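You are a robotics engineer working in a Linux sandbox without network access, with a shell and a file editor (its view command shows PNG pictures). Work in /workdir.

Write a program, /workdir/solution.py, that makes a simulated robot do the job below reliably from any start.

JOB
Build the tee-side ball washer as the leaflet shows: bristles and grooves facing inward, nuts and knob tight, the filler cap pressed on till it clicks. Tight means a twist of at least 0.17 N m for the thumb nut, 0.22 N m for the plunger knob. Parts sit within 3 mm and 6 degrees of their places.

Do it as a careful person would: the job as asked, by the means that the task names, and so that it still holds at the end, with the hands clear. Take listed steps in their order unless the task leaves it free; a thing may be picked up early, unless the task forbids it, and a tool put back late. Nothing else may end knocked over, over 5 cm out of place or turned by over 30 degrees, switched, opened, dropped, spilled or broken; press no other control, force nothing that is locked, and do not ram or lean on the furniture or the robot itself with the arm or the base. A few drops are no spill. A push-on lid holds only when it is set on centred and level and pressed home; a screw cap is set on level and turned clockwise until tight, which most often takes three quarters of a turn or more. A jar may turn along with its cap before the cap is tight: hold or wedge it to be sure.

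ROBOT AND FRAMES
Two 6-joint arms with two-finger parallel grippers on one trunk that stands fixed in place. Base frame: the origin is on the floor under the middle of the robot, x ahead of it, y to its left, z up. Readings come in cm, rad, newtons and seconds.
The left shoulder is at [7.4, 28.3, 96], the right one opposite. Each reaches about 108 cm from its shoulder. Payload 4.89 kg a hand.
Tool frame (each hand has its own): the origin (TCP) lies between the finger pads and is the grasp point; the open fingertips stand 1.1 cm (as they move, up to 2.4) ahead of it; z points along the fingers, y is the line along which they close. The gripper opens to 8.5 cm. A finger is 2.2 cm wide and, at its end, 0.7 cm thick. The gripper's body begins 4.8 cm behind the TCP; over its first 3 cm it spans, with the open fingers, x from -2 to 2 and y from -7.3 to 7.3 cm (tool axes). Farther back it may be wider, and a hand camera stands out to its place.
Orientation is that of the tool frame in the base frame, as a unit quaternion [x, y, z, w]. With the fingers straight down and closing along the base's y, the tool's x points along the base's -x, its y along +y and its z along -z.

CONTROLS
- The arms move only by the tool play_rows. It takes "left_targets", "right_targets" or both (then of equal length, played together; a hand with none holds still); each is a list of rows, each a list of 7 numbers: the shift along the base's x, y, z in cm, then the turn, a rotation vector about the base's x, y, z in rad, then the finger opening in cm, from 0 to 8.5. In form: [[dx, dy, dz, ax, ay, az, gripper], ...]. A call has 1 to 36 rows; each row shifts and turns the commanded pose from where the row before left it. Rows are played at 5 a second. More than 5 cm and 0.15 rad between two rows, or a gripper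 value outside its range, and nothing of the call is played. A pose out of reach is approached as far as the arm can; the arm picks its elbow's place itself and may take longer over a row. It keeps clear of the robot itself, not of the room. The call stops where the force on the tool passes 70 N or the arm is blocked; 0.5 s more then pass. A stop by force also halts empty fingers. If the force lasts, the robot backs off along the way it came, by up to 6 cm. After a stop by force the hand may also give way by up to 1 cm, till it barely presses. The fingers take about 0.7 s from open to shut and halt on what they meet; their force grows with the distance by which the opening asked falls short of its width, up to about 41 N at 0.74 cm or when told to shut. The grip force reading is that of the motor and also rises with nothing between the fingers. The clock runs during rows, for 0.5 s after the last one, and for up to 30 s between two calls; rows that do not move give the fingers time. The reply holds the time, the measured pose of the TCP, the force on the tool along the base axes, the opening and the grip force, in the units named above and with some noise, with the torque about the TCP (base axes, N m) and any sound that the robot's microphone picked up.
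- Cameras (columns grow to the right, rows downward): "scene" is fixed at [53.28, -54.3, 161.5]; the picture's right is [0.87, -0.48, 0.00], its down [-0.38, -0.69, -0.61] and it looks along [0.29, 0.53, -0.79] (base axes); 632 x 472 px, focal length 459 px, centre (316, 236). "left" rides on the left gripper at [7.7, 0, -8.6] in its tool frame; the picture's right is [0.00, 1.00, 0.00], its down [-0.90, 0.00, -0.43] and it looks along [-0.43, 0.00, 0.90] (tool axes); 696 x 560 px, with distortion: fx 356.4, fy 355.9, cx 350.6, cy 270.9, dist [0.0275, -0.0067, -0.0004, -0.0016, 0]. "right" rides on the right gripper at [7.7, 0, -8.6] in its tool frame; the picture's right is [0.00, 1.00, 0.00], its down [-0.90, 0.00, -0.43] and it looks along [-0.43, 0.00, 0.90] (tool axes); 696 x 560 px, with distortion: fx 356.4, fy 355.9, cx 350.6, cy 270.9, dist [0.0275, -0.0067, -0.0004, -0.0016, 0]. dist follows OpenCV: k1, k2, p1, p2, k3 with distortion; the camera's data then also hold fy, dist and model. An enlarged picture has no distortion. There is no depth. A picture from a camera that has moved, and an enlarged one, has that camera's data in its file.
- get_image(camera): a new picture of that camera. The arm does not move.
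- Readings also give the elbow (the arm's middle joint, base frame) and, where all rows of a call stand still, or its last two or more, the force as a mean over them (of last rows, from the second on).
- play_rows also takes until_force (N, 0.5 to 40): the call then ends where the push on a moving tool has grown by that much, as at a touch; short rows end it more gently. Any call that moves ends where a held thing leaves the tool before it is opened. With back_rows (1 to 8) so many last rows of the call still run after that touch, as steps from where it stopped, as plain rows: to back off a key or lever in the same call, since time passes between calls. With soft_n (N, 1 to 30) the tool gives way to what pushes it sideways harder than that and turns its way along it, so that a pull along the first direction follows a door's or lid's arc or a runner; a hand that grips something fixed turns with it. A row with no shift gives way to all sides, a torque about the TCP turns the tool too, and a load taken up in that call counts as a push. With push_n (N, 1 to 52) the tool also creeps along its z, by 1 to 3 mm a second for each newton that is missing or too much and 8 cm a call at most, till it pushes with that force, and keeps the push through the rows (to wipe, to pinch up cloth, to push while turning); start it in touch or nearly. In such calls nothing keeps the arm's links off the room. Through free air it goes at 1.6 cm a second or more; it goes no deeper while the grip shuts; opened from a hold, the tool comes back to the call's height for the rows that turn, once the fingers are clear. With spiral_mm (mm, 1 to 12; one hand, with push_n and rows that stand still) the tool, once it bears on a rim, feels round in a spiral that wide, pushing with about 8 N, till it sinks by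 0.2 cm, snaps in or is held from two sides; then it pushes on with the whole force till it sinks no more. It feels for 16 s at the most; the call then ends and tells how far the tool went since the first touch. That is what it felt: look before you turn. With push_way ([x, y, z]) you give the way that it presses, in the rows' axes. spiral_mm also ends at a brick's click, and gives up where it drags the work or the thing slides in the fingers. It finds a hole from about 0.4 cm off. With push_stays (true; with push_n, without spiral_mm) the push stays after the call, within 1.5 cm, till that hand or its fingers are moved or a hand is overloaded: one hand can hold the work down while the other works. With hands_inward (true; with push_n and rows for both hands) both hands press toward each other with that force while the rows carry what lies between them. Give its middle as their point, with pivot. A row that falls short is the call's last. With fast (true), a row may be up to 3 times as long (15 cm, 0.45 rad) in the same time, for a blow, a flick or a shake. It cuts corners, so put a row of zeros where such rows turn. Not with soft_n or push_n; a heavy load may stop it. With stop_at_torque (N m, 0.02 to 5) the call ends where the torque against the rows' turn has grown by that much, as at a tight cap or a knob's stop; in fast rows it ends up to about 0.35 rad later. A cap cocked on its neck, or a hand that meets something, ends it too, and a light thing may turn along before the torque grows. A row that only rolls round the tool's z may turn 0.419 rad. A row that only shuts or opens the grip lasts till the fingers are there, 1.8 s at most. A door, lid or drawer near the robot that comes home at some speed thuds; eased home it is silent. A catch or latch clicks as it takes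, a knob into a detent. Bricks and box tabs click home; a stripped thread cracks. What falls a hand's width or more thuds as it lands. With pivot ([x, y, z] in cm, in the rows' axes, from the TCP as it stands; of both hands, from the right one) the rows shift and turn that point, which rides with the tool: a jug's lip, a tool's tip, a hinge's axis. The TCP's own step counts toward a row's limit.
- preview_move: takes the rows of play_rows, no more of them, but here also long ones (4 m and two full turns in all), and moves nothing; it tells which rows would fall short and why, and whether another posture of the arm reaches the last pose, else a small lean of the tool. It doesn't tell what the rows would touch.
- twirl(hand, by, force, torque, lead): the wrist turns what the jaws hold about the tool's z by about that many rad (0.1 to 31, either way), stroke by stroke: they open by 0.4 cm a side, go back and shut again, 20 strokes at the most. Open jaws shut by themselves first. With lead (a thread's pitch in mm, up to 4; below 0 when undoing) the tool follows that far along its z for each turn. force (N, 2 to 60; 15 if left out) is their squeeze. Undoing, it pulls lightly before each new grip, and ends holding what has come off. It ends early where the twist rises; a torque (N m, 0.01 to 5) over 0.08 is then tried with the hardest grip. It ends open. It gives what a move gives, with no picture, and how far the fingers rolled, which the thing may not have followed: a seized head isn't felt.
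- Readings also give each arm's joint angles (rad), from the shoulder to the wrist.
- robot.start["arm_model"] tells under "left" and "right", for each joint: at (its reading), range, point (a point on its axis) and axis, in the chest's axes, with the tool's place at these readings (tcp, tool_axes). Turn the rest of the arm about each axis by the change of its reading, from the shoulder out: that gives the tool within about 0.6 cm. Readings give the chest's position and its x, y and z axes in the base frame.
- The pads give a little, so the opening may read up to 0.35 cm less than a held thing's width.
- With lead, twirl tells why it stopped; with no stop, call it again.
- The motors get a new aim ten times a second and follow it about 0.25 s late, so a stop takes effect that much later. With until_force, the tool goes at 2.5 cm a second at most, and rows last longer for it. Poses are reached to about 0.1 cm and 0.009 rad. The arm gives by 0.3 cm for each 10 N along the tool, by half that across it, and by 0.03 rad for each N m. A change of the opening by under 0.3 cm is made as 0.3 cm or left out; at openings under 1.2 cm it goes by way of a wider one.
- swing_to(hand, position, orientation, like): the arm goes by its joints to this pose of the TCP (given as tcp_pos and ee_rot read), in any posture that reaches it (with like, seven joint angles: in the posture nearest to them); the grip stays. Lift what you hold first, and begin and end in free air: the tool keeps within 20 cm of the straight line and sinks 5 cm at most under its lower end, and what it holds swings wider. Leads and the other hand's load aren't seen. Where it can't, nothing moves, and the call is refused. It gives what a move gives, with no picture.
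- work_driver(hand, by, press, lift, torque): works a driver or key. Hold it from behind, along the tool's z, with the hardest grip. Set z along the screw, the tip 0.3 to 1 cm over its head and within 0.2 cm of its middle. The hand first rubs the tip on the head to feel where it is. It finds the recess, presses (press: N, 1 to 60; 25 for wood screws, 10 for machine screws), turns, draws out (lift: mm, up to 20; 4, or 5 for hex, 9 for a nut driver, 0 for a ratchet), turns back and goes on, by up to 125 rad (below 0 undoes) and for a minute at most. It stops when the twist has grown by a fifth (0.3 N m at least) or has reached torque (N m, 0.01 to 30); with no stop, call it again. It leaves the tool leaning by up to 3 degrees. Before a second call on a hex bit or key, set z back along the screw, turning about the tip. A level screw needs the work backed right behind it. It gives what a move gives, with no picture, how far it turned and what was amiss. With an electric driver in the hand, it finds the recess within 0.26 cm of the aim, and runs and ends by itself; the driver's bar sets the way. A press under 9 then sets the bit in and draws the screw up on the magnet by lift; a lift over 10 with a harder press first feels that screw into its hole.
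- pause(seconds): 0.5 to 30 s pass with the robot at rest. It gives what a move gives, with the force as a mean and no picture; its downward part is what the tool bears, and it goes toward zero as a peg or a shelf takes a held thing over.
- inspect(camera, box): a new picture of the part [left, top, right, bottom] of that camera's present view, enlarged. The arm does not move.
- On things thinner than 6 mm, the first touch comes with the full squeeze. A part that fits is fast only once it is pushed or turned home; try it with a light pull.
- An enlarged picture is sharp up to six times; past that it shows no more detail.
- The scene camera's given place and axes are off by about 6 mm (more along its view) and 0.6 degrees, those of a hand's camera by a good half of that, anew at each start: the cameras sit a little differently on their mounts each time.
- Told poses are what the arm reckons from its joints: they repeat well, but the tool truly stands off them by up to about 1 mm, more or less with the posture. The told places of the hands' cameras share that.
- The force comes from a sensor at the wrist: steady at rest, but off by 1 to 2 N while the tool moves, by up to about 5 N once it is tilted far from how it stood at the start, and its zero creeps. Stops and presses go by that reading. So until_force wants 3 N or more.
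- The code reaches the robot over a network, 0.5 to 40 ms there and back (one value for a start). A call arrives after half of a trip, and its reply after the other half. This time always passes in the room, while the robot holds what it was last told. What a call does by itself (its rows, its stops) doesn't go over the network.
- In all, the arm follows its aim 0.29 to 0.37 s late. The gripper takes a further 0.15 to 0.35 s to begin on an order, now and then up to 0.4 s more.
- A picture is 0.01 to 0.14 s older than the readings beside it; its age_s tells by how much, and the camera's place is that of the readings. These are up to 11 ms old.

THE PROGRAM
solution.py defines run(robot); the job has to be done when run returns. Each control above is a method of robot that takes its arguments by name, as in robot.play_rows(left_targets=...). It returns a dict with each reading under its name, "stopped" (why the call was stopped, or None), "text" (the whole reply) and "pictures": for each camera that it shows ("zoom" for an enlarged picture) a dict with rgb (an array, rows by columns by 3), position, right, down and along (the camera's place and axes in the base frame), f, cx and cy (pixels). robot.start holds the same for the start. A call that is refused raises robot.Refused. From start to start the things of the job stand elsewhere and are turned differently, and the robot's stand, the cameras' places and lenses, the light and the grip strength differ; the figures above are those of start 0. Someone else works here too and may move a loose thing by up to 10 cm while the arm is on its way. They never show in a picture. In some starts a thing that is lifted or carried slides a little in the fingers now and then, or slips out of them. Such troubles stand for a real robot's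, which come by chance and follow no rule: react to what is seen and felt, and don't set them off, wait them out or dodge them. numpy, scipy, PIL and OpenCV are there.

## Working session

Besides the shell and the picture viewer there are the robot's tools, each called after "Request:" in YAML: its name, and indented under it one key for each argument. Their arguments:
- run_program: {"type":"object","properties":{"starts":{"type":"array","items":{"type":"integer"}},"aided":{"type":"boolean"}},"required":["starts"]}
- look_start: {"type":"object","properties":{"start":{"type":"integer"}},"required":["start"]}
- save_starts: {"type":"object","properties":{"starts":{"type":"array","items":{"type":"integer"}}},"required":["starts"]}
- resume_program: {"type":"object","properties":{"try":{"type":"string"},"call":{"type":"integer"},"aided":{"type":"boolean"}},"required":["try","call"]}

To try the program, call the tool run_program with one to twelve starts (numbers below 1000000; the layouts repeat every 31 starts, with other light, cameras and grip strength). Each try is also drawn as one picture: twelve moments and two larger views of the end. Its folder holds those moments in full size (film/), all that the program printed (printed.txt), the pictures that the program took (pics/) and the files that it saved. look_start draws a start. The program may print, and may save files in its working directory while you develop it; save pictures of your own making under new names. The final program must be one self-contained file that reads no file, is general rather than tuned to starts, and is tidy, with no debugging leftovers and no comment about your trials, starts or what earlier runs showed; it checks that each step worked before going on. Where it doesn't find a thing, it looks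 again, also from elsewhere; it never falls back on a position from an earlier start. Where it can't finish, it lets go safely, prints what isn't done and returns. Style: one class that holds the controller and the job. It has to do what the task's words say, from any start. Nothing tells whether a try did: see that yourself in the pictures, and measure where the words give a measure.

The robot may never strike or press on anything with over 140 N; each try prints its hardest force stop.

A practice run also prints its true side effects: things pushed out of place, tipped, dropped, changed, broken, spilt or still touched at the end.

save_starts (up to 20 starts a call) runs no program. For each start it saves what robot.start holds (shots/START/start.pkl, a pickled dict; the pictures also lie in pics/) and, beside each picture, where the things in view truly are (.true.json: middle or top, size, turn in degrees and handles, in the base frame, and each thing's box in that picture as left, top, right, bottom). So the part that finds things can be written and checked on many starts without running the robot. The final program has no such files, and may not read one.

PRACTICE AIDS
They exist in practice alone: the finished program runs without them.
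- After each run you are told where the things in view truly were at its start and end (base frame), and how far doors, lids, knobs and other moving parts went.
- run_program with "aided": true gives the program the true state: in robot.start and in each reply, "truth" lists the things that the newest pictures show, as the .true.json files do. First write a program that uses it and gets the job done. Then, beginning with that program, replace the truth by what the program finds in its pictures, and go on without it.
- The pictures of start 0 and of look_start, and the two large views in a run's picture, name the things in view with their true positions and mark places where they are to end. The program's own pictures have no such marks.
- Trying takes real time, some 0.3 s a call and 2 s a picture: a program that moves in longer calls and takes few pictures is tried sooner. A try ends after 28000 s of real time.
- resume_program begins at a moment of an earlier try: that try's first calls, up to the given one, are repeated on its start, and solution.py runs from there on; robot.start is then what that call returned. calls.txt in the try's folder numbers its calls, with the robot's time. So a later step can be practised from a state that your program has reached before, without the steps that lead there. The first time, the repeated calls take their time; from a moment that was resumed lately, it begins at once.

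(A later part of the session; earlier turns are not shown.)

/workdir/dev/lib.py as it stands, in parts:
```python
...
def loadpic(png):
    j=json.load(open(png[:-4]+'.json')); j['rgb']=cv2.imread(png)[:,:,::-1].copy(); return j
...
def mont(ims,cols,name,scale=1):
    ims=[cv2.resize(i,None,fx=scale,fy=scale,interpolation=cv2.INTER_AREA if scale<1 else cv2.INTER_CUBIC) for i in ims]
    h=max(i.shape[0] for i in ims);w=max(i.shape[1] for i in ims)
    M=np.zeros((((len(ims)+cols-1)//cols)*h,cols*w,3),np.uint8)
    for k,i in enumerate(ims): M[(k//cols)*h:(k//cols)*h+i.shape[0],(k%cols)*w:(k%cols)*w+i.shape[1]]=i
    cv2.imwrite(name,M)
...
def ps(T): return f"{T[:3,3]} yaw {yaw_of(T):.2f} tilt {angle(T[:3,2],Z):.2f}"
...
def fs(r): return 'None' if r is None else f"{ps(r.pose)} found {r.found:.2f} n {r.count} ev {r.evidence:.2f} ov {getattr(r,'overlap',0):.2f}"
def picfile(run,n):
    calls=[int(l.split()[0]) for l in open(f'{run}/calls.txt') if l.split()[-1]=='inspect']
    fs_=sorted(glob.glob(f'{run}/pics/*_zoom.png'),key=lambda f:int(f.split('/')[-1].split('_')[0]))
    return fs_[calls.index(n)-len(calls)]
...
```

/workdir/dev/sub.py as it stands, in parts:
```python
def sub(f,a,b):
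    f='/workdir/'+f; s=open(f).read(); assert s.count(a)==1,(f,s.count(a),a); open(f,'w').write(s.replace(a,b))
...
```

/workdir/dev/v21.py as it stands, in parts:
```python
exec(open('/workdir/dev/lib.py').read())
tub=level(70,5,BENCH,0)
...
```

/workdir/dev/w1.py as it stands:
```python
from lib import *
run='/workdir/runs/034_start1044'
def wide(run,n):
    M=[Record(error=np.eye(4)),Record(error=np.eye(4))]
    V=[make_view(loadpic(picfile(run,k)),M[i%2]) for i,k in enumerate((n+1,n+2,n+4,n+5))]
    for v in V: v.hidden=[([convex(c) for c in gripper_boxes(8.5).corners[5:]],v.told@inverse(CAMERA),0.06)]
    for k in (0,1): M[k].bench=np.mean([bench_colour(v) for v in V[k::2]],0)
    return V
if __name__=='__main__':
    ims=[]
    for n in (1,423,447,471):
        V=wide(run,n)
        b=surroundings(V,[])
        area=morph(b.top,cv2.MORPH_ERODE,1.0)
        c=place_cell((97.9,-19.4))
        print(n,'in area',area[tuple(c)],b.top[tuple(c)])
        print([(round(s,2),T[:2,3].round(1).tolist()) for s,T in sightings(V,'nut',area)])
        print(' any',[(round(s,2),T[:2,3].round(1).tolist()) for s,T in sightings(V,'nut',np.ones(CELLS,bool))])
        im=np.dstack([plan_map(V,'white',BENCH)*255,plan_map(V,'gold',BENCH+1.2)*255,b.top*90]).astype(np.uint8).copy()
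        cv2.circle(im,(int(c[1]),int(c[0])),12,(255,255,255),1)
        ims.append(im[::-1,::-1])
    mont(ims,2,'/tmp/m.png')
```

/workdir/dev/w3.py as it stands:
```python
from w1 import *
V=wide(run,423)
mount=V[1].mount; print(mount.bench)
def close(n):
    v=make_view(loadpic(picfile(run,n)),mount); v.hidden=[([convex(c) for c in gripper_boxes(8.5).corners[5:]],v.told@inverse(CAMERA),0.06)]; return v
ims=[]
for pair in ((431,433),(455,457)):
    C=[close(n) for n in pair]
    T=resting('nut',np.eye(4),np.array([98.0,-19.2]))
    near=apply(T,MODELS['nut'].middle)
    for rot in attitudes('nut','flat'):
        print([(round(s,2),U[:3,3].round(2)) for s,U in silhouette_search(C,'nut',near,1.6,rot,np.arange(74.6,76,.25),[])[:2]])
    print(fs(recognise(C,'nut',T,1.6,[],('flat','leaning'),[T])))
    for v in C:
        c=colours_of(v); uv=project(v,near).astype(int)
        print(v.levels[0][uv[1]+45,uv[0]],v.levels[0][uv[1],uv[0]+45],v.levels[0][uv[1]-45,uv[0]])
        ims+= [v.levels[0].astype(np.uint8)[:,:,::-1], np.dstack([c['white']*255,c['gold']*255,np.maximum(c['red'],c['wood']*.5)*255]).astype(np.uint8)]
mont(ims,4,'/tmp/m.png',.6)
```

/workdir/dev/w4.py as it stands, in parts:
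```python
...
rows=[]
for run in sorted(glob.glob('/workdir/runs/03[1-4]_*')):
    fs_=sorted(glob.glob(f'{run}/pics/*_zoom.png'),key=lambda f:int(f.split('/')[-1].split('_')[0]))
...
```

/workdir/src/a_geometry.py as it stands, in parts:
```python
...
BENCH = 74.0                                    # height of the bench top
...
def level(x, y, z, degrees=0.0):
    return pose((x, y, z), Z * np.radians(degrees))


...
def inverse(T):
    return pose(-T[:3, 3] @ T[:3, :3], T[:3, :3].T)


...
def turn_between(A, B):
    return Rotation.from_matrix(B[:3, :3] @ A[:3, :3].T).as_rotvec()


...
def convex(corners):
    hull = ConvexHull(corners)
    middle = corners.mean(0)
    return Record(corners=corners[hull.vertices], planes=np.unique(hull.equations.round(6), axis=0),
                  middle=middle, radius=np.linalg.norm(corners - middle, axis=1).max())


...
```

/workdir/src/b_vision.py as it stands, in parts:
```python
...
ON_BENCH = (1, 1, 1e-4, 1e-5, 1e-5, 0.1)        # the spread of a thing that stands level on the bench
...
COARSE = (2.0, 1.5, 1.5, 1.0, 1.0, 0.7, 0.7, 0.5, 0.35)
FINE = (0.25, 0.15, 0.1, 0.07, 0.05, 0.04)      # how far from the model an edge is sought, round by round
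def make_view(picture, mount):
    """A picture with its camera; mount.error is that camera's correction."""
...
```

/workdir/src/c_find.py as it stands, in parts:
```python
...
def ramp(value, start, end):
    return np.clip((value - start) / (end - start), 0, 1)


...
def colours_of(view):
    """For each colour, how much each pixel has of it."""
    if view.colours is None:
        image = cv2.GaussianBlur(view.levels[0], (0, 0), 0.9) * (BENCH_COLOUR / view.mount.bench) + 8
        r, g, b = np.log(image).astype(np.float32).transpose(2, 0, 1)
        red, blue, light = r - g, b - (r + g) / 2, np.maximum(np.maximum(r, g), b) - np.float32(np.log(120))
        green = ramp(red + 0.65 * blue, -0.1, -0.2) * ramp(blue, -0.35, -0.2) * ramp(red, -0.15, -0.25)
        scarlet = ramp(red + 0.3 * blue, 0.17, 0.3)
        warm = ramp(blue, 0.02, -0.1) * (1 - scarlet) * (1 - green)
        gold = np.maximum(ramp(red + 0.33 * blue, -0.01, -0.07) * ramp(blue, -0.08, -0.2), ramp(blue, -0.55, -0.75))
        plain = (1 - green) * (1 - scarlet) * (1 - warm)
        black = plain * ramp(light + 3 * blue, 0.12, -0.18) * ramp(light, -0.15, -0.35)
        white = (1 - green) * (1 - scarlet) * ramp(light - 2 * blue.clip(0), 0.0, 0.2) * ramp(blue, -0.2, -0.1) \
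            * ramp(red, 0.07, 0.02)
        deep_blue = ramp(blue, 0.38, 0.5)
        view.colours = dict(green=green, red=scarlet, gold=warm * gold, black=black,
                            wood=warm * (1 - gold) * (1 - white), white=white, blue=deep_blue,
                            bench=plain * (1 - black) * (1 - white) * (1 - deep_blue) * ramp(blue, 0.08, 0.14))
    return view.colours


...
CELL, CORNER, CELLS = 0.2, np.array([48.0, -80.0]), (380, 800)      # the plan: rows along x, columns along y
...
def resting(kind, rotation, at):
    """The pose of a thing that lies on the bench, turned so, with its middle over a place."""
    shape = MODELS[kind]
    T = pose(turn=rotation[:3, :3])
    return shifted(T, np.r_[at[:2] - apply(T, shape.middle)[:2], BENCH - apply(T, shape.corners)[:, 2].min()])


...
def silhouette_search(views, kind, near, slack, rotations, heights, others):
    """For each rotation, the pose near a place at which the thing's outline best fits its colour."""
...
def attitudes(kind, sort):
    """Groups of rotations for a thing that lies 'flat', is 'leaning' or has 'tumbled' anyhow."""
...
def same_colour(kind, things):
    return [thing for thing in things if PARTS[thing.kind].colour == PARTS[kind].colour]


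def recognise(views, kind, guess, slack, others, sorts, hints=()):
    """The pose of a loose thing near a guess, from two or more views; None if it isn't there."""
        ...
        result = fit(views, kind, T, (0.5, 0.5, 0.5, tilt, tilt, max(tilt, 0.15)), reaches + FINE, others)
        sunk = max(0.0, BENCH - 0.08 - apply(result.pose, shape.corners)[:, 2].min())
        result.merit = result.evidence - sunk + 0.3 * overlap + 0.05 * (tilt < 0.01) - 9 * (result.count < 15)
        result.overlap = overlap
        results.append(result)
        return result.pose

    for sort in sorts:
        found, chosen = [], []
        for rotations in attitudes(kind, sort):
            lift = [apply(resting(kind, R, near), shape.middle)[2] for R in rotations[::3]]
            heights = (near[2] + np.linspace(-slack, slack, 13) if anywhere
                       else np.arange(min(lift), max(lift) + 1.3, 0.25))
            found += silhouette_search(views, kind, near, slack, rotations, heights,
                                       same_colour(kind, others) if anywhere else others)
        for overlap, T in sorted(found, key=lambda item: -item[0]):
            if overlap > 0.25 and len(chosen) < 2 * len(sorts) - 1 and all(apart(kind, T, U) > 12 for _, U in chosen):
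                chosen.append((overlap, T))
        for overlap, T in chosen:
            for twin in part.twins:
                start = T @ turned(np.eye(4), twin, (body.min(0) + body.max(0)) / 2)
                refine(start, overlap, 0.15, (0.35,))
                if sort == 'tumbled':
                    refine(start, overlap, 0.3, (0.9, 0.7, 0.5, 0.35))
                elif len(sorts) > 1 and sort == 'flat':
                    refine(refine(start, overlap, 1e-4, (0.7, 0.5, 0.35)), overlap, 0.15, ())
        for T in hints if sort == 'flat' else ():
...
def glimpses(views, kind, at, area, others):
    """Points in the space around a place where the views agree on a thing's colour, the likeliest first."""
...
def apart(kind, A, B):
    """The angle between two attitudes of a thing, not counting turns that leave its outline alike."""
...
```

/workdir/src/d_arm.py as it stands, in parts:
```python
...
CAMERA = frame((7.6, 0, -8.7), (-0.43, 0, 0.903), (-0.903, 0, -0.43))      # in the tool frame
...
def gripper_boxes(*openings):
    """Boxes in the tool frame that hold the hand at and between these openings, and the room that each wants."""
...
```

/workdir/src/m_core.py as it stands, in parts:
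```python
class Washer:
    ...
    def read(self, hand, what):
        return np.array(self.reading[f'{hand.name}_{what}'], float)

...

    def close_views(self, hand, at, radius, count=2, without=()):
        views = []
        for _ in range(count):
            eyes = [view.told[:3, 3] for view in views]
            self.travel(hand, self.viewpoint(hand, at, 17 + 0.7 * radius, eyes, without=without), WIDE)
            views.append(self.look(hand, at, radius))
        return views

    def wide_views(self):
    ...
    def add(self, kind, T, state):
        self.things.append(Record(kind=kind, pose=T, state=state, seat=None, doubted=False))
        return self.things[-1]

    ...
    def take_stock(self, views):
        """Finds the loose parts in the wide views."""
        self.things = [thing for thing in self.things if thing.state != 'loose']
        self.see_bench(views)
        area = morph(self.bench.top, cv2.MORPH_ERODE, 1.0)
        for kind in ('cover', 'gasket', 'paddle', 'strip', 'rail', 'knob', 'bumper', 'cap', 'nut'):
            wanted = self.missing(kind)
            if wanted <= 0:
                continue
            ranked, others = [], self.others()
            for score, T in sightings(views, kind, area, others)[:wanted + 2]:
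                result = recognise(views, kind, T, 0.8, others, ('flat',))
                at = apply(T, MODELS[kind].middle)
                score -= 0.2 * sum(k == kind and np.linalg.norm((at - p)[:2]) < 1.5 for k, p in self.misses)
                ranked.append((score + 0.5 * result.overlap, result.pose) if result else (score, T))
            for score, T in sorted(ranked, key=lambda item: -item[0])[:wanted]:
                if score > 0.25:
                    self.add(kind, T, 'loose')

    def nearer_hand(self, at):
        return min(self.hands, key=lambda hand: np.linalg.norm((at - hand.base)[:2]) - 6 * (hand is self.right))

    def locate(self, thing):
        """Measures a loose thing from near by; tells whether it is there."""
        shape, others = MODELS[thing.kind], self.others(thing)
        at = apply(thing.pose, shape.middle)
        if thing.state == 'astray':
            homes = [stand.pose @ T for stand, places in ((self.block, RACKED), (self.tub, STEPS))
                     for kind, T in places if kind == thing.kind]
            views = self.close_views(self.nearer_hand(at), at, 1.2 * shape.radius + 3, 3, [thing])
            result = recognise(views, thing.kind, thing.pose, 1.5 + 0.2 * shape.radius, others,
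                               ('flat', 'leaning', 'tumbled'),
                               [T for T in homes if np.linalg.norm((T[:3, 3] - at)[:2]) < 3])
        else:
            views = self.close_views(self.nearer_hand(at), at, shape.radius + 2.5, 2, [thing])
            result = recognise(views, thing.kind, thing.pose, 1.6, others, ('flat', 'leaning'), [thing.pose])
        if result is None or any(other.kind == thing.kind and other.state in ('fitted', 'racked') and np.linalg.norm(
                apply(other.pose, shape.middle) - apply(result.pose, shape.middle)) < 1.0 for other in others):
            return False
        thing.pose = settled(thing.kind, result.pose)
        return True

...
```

```bash
cd /workdir && cat > dev/w2.py <<'E'
from lib import *
ims=[]
for spec in sys.argv[1:]:
    s,a,b=spec.split(':'); run=glob.glob(f'/workdir/runs/*{s}')[-1] if '_' not in s else '/workdir/runs/'+s
    calls=[int(l.split()[0]) for l in open(f'{run}/calls.txt') if l.split()[-1]=='inspect']
    for n in [c for c in calls if int(a)<=c<=int(b)]:
        p=loadpic(picfile(run,n)); im=p['rgb'][:,:,::-1].copy()
        im=cv2.resize(im,(260,208),interpolation=cv2.INTER_AREA); cv2.putText(im,s[-4:]+' '+str(n),(3,16),0,.55,(0,255,255),2); ims.append(im)
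mont(ims,7,'/tmp/m.png'); print(len(ims))
E
cd dev && python w2.py 034_start1048:438:490 034_start1054:425:480; sed -n 1812,2035p ../solution.py
```

```text
44
        return max(apply(thing.pose, MODELS[thing.kind].corners)[:, 2].max() for thing in self.things
                   if thing.state == 'fitted' or thing is self.tub) - BENCH

    def lower(self, hand, to, force, step=0.1):
        """Moves a hand to a pose below it unless it meets a force; tells whether it met one."""
        stopped = self.play(hand, line(self.tool(hand), to, step), until_force=force)
        if hand.held and not self.grip_holds(hand):
            raise RuntimeError(f'the {PARTS[hand.held.kind].name} has left the hand')
        return bool(stopped)

    def sink(self, hand, depth, force, step=0.1):
        return self.lower(hand, shifted(self.tool(hand), -Z * depth), force, step)

    def slip_on(self, hand, way, tries):
        """Lowers the held part into its slot or on to its stud, trying around the aim; tells whether it went."""
        thing, part = hand.held, PARTS[hand.held.kind]
        rim = shifted(way.seat, Z * (part.entry - thing.seat[2, 3])) @ inverse(thing.in_hand)
        foot = apply(thing.in_hand, 2 * MODELS[thing.kind].middle * (way.seat[2, 2] < 0))
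        early = self.lower(hand, shifted(rim, Z * 0.5), 5, 0.3)
        above = (self.tool(hand) - rim)[2, 3] + 0.7 if early else 0.5
        offsets = sorted(((x + y / 2, y * 0.87) for x in range(-3, 4) for y in range(-3, 4)),
                         key=lambda offset: np.hypot(*offset))
        for offset in offsets[:tries]:
            self.move(hand, [shifted(self.tool(hand), Z * (above - (self.tool(hand) - rim)[2, 3]))])
            self.aim(hand, shifted(rim, way.seat[:3, :2] @ offset * 0.1 + Z * above), foot)
            self.sink(hand, above + part.bite + 0.4, 5)
            height = (self.tool(hand) - rim)[2, 3]
            if height < -part.bite:
                return True
            above = max(above, height + 0.55)
        self.move(hand, line(self.tool(hand), shifted(self.tool(hand), Z * 2.5), 1.0))
        return False

    def put_on(self, kind, seat):
        """Fetches a part, unless a hand has it already, and lets it down on its seat."""
        hand = next((hand for hand in self.hands if hand.held), None) or self.fetch(kind, seat)
        thing, self.clicked = hand.held, False
        for tries in (13, 31):
            way = self.line_up(hand, seat)
            if self.slip_on(hand, way, tries):
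                break
            thing.seat = None
        else:
            raise RuntimeError(f'the {PARTS[kind].name} does not go on')
        depth = (self.tool(hand) - shifted(way.seat, Z * way.height) @ inverse(thing.in_hand))[2, 3]
        self.sink(hand, depth, *((10, 0.5) if depth > 3 else (5, 0.15)))
        self.let_go(hand, 'fitted', 0.7)
        thing.pose, thing.doubted = self.tub.pose @ seat, False
        return thing

    # ------------------------------------------------------------ driving home

    def stand_over(self, at, opening):
        """Takes a hand to a little above a place on the washer, fingers down; tells which hand."""
        cloud, boxes = self.cloud(), gripper_boxes(opening)
        for hand in sorted(self.hands, key=lambda hand: np.linalg.norm(self.tool(hand)[:3, 3] - at)):
            roll = np.clip(roll_of(hand, self.tool(hand)), -2.8, 2.8)
            for rise in np.arange(4.5, 12):
                T = rolled(hand, at + Z * rise, -Z, roll)
                if reaches(hand, T) and min(clearance(hand, T, boxes, cloud)) > 1.2:
                    self.travel(hand, T, opening)
                    return hand
        raise RuntimeError('the washer is out of reach')

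    def gauge(self, hand, thing):
        """Measures a part that was put on; tells how far its highest side stands above its seat."""
        part = PARTS[thing.kind]
        view = self.examine(hand)
        seat = self.seat_in(view, thing.kind, thing.seat)
        others = self.others(thing)
        spread = (0.04, 0.04, 0.5, *[0.002 if part.round or part.lean > 50 else 0.03] * 2, 0.05)
        best = None
        for aside in (0 * Z, X, -X, Y, -Y):
            for height in np.arange(0, part.entry - thing.seat[2, 3] + 0.2, 0.4):
                seen = fit([view], thing.kind, shifted(seat, 0.15 * aside + Z * height), spread, FINE, others)
                if best is None or seen.evidence > best.evidence:
                    best = seen
                if best.found > 0.85:
                    break
            if best.found > 0.65:
                break
        if best.found < 0.55 or (best.found < 0.9 and colour_share(view, thing.kind, best.pose, others) < 0.08):
            if thing.doubted:
                self.lose(thing)
            thing.doubted = True
            raise RuntimeError(f'the {part.name} is not on its seat')
        height = max(((best.pose - seat) @ (x, y, 0, 1))[2] for x, y in part.presses)
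        down = self.seated(view, thing) if height < 0.25 else None
        thing.pose, thing.doubted = best.pose if down is None else down, False
        return height

    def top_of(self, thing):
        return apply(thing.pose, Z * 2 * MODELS[thing.kind].middle[2])

    def press(self, thing, force):
        """Presses on the highest side of a part with the shut fingers."""
        points = [apply(thing.pose, (x, y, 0)) for x, y in PARTS[thing.kind].presses]
        at, own = max(points, key=lambda point: point[2]), apply(thing.pose, MODELS[thing.kind].cloud)
        at[2] = own[np.linalg.norm((own - at)[:, :2], axis=1) < 0.8, 2].max()
        hand = self.stand_over(at, 0)
        start, cloud, boxes = self.tool(hand), self.cloud([thing]), gripper_boxes(0)
        poses = [rolled(hand, at + Z * (fingertip(0) + 0.6), -Z, roll) for roll in np.linspace(-2.8, 2.8, 15)]
        goal = max(poses, key=lambda T: clearance(hand, shifted(T, -Z), boxes, cloud, 0.8)[0]
                   - 0.02 * abs(roll_of(hand, T) - roll_of(hand, start)))
        self.go(hand, shifted(goal, Z * (start - goal)[2, 3]))
        self.move(hand, line(self.tool(hand), goal, 0.5), until_force=8)
        self.aim(hand, goal)
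        self.sink(hand, thing.pose[2, 3] - BENCH - thing.seat[2, 3] + 1.0 + 0.04 * force, force)
        self.move(hand, line(self.tool(hand), shifted(self.tool(hand), Z * 3), 1.0))

    def press_home(self, thing):
        """Sees to it that a part is down on its seat; the cap has to click."""
        cap = thing.kind == 'cap'
        for tried, force in enumerate((28, 40, 40, None) if cap else (10, 20, 20, None)):
            height = self.gauge(self.stand_over(self.top_of(thing), 5.0), thing)
            if cap and self.clicked and height < 0.6:
                return
            if height < (0.3 if tried else 0.22) and not (cap and force):
                return
            if force:
                self.press(thing, force)
        thing.state = 'astray'
        raise RuntimeError(f'the {PARTS[thing.kind].name} does not go home')

    def screw_down(self, thing):
        """Turns a nut or the knob down its thread till it is tight."""
        part, hold = PARTS[thing.kind], PARTS[thing.kind].grips[0]
        hand, tight = self.stand_over(self.top_of(thing), hold.width + 1.4), 0
        for _ in range(8):
            height = self.gauge(hand, thing)
            if tight and height < (0.2 if tight == 1 else 0.35):
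                return
            at = apply(thing.pose, hold.at) + Z * (fingertip(hold.width) - hold.depth + 0.15)
            goal = rolled(hand, at, -Z, roll_of(hand, self.tool(hand)))
            self.move(hand, line(self.tool(hand), goal, 0.4) + [goal], until_force=7)
            self.aim(hand, goal)
            self.reading = self.robot.twirl(hand=hand.name, by=15.0, force=15, torque=part.torque,
                                            lead=10 * part.pitch)
            tight = tight + 1 if 'torque asked' in str(self.reading['stopped']) else 0
            self.move(hand, line(self.tool(hand), shifted(self.tool(hand), Z * 2.0), 1.0), hold.width + 1.4)
        raise RuntimeError(f'the {part.name} does not come tight')

    def fit_part(self, kind, seat):
        thing = next((thing for thing in self.things if thing.state == 'fitted' and thing.seat is seat), None)
        thing = thing or self.put_on(kind, seat)
        if PARTS[kind].pitch:
            self.screw_down(thing)
        else:
            self.press_home(thing)
        if kind == 'cover':                     # it hides the tub, and its holes tell where the studs are
            self.covered, self.tub.pose = True, thing.pose @ inverse(seat)

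    # ------------------------------------------------------------ mishaps

    def back_off(self, hand):
        """Takes a hand up and away from whatever it is at; what it has lost is to be sought anew."""
        thing = hand.held
        self.play(hand, [])
        if thing and self.read(hand, 'opening') < 0.3:
            hand.held = None
            if thing.seat is None:
                thing.pose = self.tool(hand) @ thing.in_hand
                self.lose(thing)
            else:
                thing.pose, thing.state = self.tub.pose @ thing.seat, 'fitted'
        T = self.tool(hand)
        if hand.held:
            low = apply(T @ thing.in_hand, MODELS[thing.kind].corners)[:, 2].min()
            rise = 2.0 if thing.seat is None else max(0.0, BENCH + self.height() + 2.0 - low)
            self.play(hand, line(T, shifted(T, Z * rise), 0.5), until_force=20)
            thing.seat = None
        elif self.room(hand, T, gripper_boxes(WIDE), self.cloud()) < 2.2:
            if self.read(hand, 'opening') > hand.opening + 0.2:
                self.play(hand, [], self.read(hand, 'opening') + 0.8)
            self.play(hand, line(T, shifted(T, -4 * T[:3, 2]), 0.5), until_force=15)

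    def follow(self, views, stand):
        """Brings the place of the tub or of the brush block up to date, with what stands in it."""
        riders = [thing for thing in self.things if thing.state == ('fitted' if stand is self.tub else 'racked')]
        seen = fit(views, stand.kind, stand.pose, ON_BENCH, (0.4, 0.3, 0.2), self.others(stand))
        if seen.found < 0.5 or np.linalg.norm((seen.pose - stand.pose)[:3, 3]) > 0.5:
            T = self.standing(views, stand.kind, [t for t in self.others(stand, *riders) if t.state != 'loose'], 0.3)
            if T is not None:
                self.carry(stand, riders, min((T, T @ level(0, 0, 0, 180)),
                                              key=lambda T: np.linalg.norm(turn_between(stand.pose, T))))
        elif stand is self.block and not riders:
            return
        at = apply(stand.pose, Z * 2 * MODELS[stand.kind].middle[2])
        close = self.close_views(self.nearer_hand(at), at, 13, without=[stand, *riders])
        seen = fit(close, stand.kind, stand.pose, ON_BENCH, (1.0, 0.7, 0.5, 0.35) + FINE, self.others(stand))
        if seen.found > 0.45:
            self.carry(stand, riders, seen.pose)

    def recover(self, keep):
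        """Frees the hands after a mishap, save of a part to be kept, and looks at everything anew."""
        for hand in self.hands:
            self.back_off(hand)
        if self.block is None or self.block.kind == 'rack':
            return
        views = self.wide_views()
        self.follow(views, self.tub)
        self.follow(views, self.block)
        self.lost = [thing for thing in self.lost if self.missing(thing.kind) > 0
                     and not self.hunt(thing.kind, apply(thing.pose, MODELS[thing.kind].middle))]
        self.take_stock(views)
        for hand in self.hands:
            if hand.held and hand.held.kind != keep:
                self.set_down(hand)

    def persist(self, step, kind=None, *arguments):
        """Does a step, and does it again after a mishap."""
        trouble = None
        for attempt in range(8):
            try:
                if trouble:
                    self.recover(kind if attempt % 2 else None)
                return step(kind, *arguments) if kind else step()
            except self.mishaps as error:
                trouble = error
                print(f'Trouble: {error}')
        raise RuntimeError(trouble)

    # ------------------------------------------------------------ the job
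```

View /tmp/m.png

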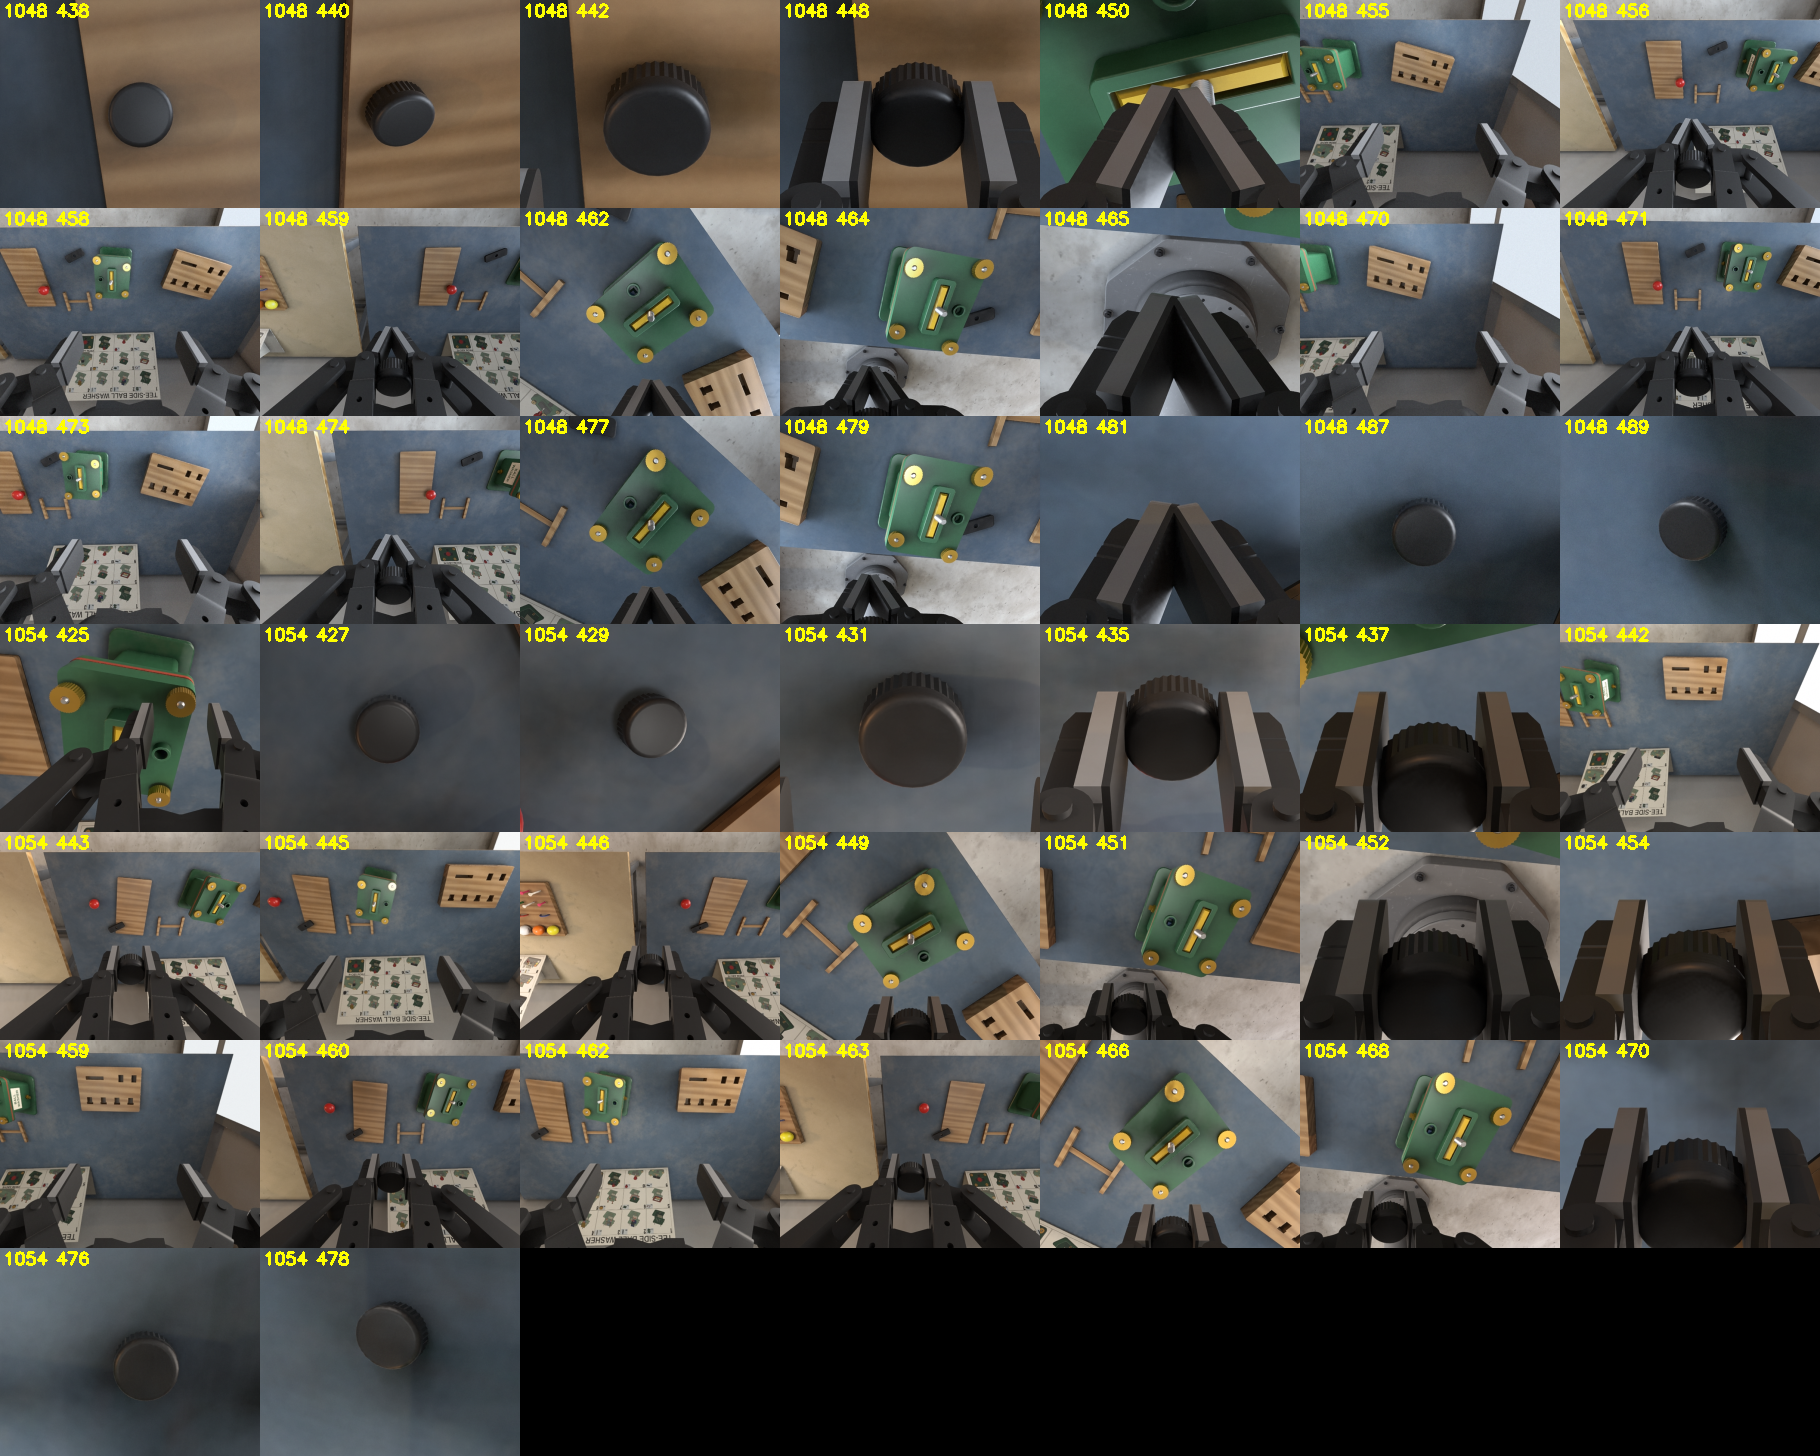

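```bash
cd /workdir && ls runs/033_start1033 | head -20; ls runs/033_start1033 | wc -l; cat dev/sub.py; sed -n 1,80p dev/tail.py; cat dev/full.py; nproc
```

```text
calls.txt
film
film.png
fit_108_strip.pkl
fit_108_tub.pkl
fit_110_strip.pkl
fit_114_strip.pkl
fit_116_strip.pkl
fit_117_tub.pkl
fit_126_strip.pkl
fit_126_tub.pkl
fit_128_strip.pkl
fit_134_strip.pkl
fit_136_strip.pkl
fit_137_tub.pkl
fit_148_strip.pkl
fit_148_tub.pkl
fit_150_rail.pkl
fit_157_rail.pkl
fit_159_rail.pkl
213
def sub(f,a,b):
    f='/workdir/'+f; s=open(f).read(); assert s.count(a)==1,(f,s.count(a),a); open(f,'w').write(s.replace(a,b))
def swap(f,a,b,new):
    f='/workdir/'+f; s=open(f).read(); i=s.index(a); j=s.index(b,i+1) if b else len(s); open(f,'w').write(s[:i]+new+s[j:])
A,B,C,D,P,M,N,O='src/a_geometry.py src/b_vision.py src/c_find.py src/d_arm.py src/e_plan.py src/m_core.py src/n_job.py src/o_run.py'.split()


# ================= dev tail
import pickle, time, traceback, json
np.set_printoptions(precision=3, suppress=True, linewidth=200)
T0 = time.time()
LOG = open('log.txt', 'w')
def log(*a):
    print(f'[{W.robot.n} {W.reading["clock"]:.0f}s/{time.time()-T0:.0f}]', *a, file=LOG, flush=True)
def ps(T): return f"{T[:3,3].round(2)} yaw {yaw_of(T):.1f} tilt {angle(T[:3,2],Z):.1f}"
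def fs(r): return 'None' if r is None else f"{ps(r.pose)} found {r.found:.2f} n {r.count} ev {r.evidence:.2f} ov {getattr(r,'overlap',0):.2f}"
def extra(r):
    t = ' | '.join(l for l in r['text'].split('\n') if l and not l.startswith(('left', 'right', 'clock', 'chest', 'truth', 'picture')))
    if 'changed by as much as was asked' in t: t = t[:17] + ' TOUCH ' + ' '.join(t.split('|')[1:])
    return t[:500]
def state(hand):
    r = W.reading; h = hand.name
    return f"{r[h+'_tcp_pos']} F {r[h+'_force']} T {r[h+'_ft_torque']} op {r[h+'_opening']} gf {r[h+'_grip_force']} {extra(r)}"
class Proxy:
    def __init__(s, robot, n): s.r = robot; s.n = n; s.start = robot.start; s.Refused = robot.Refused; s.truth = {}
    def __getattr__(s, name):
        f = getattr(s.r, name)
        def g(**kw):
            out = f(**kw); s.n += 1
            opts = {k: v for k, v in kw.items() if not k.endswith('targets')}
            if name in ('inspect', 'get_image'):
                if out.get('truth'): s.truth = out['truth']
            elif out.get('stopped') or (opts and 'until_force' not in opts) or extra(out):
                W.reading = out
                h = kw.get('hand') or ('left' if 'left_targets' in kw else 'right')
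                log('   >', name.replace('play_rows', 'rows'), h[0], *(f'{k}={v}' for k, v in opts.items() if k != 'hand'), state(W.left if h == 'left' else W.right))
            return out
        return g
def save_state(tag):
    d = {k: v for k, v in W.__dict__.items() if k not in ('robot', 'reading', 'mishaps')}
    pickle.dump((d, W.reading | {'pictures': None}), open(f'state_{W.robot.n}.pkl', 'wb')); log('SAVED', tag)
def wrap(name, before=None, after=None):
    f = getattr(Washer, name)
    def g(self, *a, **k):
        if before: before(self, *a, **k)
        t = time.process_time()
        try: r = f(self, *a, **k)
        except Exception as e:
            log('   EXC in', name, repr(e)); raise
        if after: after(self, r, time.process_time() - t, *a, **k)
        return r
    setattr(Washer, name, g)
_fit = fit
VIEWS = []
def fit(views, kind, T, *a, **k):
    r = _fit(views, kind, T, *a, **k)
    if kind == 'rack' and len(views) == 2 or 'mount' in k: log('   fit', kind, fs(r))
    if len(views) == 1 and not (len(a) > 3 and a[1][0] > 0.5):
        log('   fit', kind, views[0].n, f'{r.pose[:3,3].round(2)} y{yaw_of(r.pose):.1f} f{r.found:.2f} n{r.count} d', (r.pose[:3, 3] - T[:3, 3]).round(2), np.degrees(turn_between(T, r.pose)).round(1))
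        pickle.dump(([(v.n, v.mount, v.hidden) for v in views], kind, T, a, k, r), open(f'fit_{views[-1].n}_{kind}.pkl', 'wb'))
    return r
_recognise = recognise
def recognise(views, kind, *a, **k):
    t = time.process_time(); r = _recognise(views, kind, *a, **k)
    if len(a[3])>1:
        log('   recognise', kind, [v.n for v in views], fs(r), f'{time.process_time()-t:.1f}s')
        pickle.dump(([(v.n, v.mount, v.hidden) for v in views], kind, None, a, k, r), open(f'rec_{views[-1].n}_{kind}.pkl', 'wb'))
    return r
def _tag(self, r, t, *a, **k): r.n = self.robot.n
wrap('look', after=_tag)
wrap('calibrate', after=lambda s, r, t, hand, *a: log('calibrate', hand.name, ps(s.tub.pose), hand.mount.error[:3, 3], turn_between(np.eye(4), hand.mount.error) * 1000))
def _stock(s, r, t, views):
    pickle.dump(([(v.n, v.mount, v.hidden) for v in views], s.things, s.bench), open(f'stock_{s.robot.n}.pkl', 'wb'))
    log(f'stock {t:.1f}s', [v.n for v in views], '; '.join(f"{x.kind} {apply(x.pose, MODELS[x.kind].middle).round(1)} {yaw_of(x.pose):.0f}/{angle(x.pose[:3,2],Z):.0f}" for x in s.things if x.state in ('loose', 'standing')))
wrap('take_stock', after=_stock)
def begin(robot, resume=None):
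    global W
    if resume:
        W = Washer.__new__(Washer); d, reading = pickle.load(open(resume, 'rb')); W.__dict__.update(d)
        W.robot = Proxy(robot, int(resume.split('_')[-1][:-4])); W.reading = reading; relink(W); W.mishaps = (RuntimeError, ValueError, cv2.error, robot.Refused)
    else:
        W = Washer(Proxy(robot, 0))
    return W
def _pick(r):
    return 'None' if r is None else f"{r.hand.name} tool {ps(r.tool)} w {r.hold.width} op {r.opening} cost {r.cost:.1f}"
def run(robot):
    w=begin(robot)
    try: w.build()
    except Exception: log(traceback.format_exc()); print('CRASH')
2
```

```bash
cd /workdir && cp -r src dev/src_034 && cat > /tmp/e.py <<'E'
import sys; sys.path.insert(0,'/workdir/dev')
from sub import *
sub(C,"""        deep_blue = ramp(blue, 0.38, 0.5)
        view.colours = dict(green=green, red=scarlet, gold=warm * gold, black=black,
""","""        deep_blue = ramp(blue, 0.38, 0.5)
        glare = white * ramp(light, 0.45, 0.6)  # brass that mirrors a lamp looks white
        view.colours = dict(green=green, red=scarlet, gold=np.maximum(warm * gold, 0.7 * glare), black=black,
""")
sub(C,"""        found, chosen = [], []
        for rotations in attitudes(kind, sort):
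""","""        groups, chosen = [], []
        for rotations in attitudes(kind, sort):
""")
sub(C,"""            found += silhouette_search(views, kind, near, slack, rotations, heights,
                                       same_colour(kind, others) if anywhere else others)
        for overlap, T in sorted(found, key=lambda item: -item[0]):
            if overlap > 0.25 and len(chosen) < 2 * len(sorts) - 1 and all(apart(kind, T, U) > 12 for _, U in chosen):
                chosen.append((overlap, T))
""","""            groups.append(silhouette_search(views, kind, near, slack, rotations, heights,
                                            same_colour(kind, others) if anywhere else others))
        usual = groups[0][:1] if sort == 'flat' and len(sorts) > 1 else []
        for found, most in ((sorted(sum(groups, []), key=lambda item: -item[0]), 2 * len(sorts) - 1), (usual, np.inf)):
            for overlap, T in found:
                if overlap > 0.25 and len(chosen) < most and all(apart(kind, T, U) > 12 for _, U in chosen):
                    chosen.append((overlap, T))
""")
sub(M,"""    def close_views(self, hand, at, radius, count=2, without=()):
        views = []
        for _ in range(count):
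            eyes = [view.told[:3, 3] for view in views]
""","""    def close_views(self, hand, at, radius, count=2, without=(), unlike=()):
        \"\"\"Pictures of a place, each from another side than the others and than the given views.\"\"\"
        views = []
        for _ in range(count):
            eyes = [view.told[:3, 3] for view in (*unlike, *views)]
""")
sub(M,"""                score -= 0.2 * sum(k == kind and np.linalg.norm((at - p)[:2]) < 1.5 for k, p in self.misses)
                ranked.append((score + 0.5 * result.overlap, result.pose) if result else (score, T))
            for score, T in sorted(ranked, key=lambda item: -item[0])[:wanted]:
                if score > 0.25:
                    self.add(kind, T, 'loose')
""","""                missed = sum(k == kind and np.linalg.norm((at - p)[:2]) < 1.5 for k, p in self.misses)
                if result:
                    score, T = score + 0.5 * result.overlap, result.pose
                if score > 0.25:
                    ranked.append((score - 0.2 * missed, T))
            for _, T in sorted(ranked, key=lambda item: -item[0])[:wanted]:
                self.add(kind, T, 'loose')
""")
sub(M,"""            views = self.close_views(self.nearer_hand(at), at, shape.radius + 2.5, 2, [thing])
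            result = recognise(views, thing.kind, thing.pose, 1.6, others, ('flat', 'leaning'), [thing.pose])
""","""            views = []
            for _ in range(2):
                views = self.close_views(self.nearer_hand(at), at, shape.radius + 2.5, 2, [thing], views)
                result = recognise(views, thing.kind, thing.pose, 1.6, others, ('flat', 'leaning'), [thing.pose])
                if result:
                    break
""")
E
grep -l "def close_views\|def take_stock\|def recognise\|def colours_of" src/*; python /tmp/e.py && diff -r dev/src_034 src | grep -c '^[<>]'; awk 'length>120' src/*.py; cd dev && python w3.py; ls ../runs/03[23]*/rec_* | sed 's/.*_//' | sort | uniq -c
```

```text
src/c_find.py
src/m_core.py
40
[ 91.947  95.836 100.938]
[(0.72, array([ 97.77, -19.54,  74.8 ]))]
[(0.66, array([ 97.07, -19.93,  75.85])), (0.65, array([ 97.15, -20.16,  75.85]))]
None
[159. 115.  44.] [153. 110.  43.] [74. 50. 17.]
[164. 156. 108.] [248. 244. 196.] [248. 244. 231.]
[(0.72, array([ 97.77, -19.54,  74.8 ]))]
[(0.65, array([ 97.07, -19.93,  75.85])), (0.64, array([ 97.27, -20.05,  75.6 ]))]
None
[142. 102.  38.] [133.  94.  34.] [67. 45. 10.]
[237. 231. 149.] [238. 235. 185.] [237. 234. 218.]
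     30 bumper.pkl
     34 cap.pkl
     48 cover.pkl
     27 gasket.pkl
     38 knob.pkl
    123 nut.pkl
```

```bash
cd /workdir/dev && cat > w5.py <<'E'
import sys
from w1 import *
if len(sys.argv)>1:
    exec(compile(''.join(open(f).read() for f in sorted(glob.glob('/workdir/dev/src_034/[a-y]_*.py'))),'old','exec'))
V=wide(run,423); mount=V[1].mount
def close(n):
    v=make_view(loadpic(picfile(run,n)),mount); v.hidden=[([convex(c) for c in gripper_boxes(8.5).corners[5:]],v.told@inverse(CAMERA),0.06)]; return v
calls=[int(l.split()[0]) for l in open(f'{run}/calls.txt') if l.split()[-1]=='inspect']
cal=[close(n) for n in calls[4:9]]
r=fit(cal,'tub',level(87.7,19.4,BENCH,175),ON_BENCH,COARSE+FINE+FINE[-1:],[],mount=mount)
print(calls[4:9],fs(r),mount.error[:3,3],turn_between(np.eye(4),mount.error))
_fit=fit
def fit(*a,**k):
    r=_fit(*a,**k); print('    ',ps(a[2]),'->',fs(r)); return r
for pair in ((431,433),(455,457)):
    C=[close(n) for n in pair]
    T=resting('nut',np.eye(4),np.array([98.0,-19.2]))
    print(pair,fs(recognise(C,'nut',T,1.6,[],('flat','leaning'),[T])))
C=[close(n) for n in (435,437,439)]
print('glimpses',glimpses(C,'nut',np.array([98,-19.2,78]),np.ones(CELLS,bool),[]))
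E
sed -i 's/^    exec(compile(\(.*\),.old.,.exec.))/    exec(compile(\1,"old","exec"))/' w5.py; echo OLD; python w5.py old; echo NEW; python w5.py
```

```text
OLD
NEW
[9, 11, 13, 15, 17] [87.665 19.364 74.   ] yaw 175.20 tilt 0.00 found 0.83 n 1410 ev 1.84 ov 0.00 [ 0.366 -0.192 -0.141] [ 0.    -0.005 -0.006]
(431, 433) [ 97.924 -19.348  73.993] yaw 1.52 tilt 0.00 found 0.97 n 127 ev 0.62 ov 0.74
(455, 457) [ 97.932 -19.348  73.951] yaw -0.19 tilt 1.33 found 0.84 n 127 ev 0.44 ov 0.74
glimpses [array([ 97.709, -19.455,  75.205])]Traceback (most recent call last):
  File "/workdir/dev/w5.py", line 5, in <module>
    V=wide(run,423); mount=V[1].mount
  File "/workdir/dev/w1.py", line 5, in wide
    V=[make_view(loadpic(picfile(run,k)),M[i%2]) for i,k in enumerate((n+1,n+2,n+4,n+5))]
                         ~~~~~~~^^^^^^^
  File "/workdir/dev/lib.py", line 53, in picfile
    calls=[int(l.split()[0]) for l in open(f'{run}/calls.txt') if l.split()[-1]=='inspect']
                                      ~~~~^^^^^^^^^^^^^^^^^^^^
FileNotFoundError: [Errno 2] No such file or directory: '<function run at 0x7f8a7e537880>/calls.txt'
```

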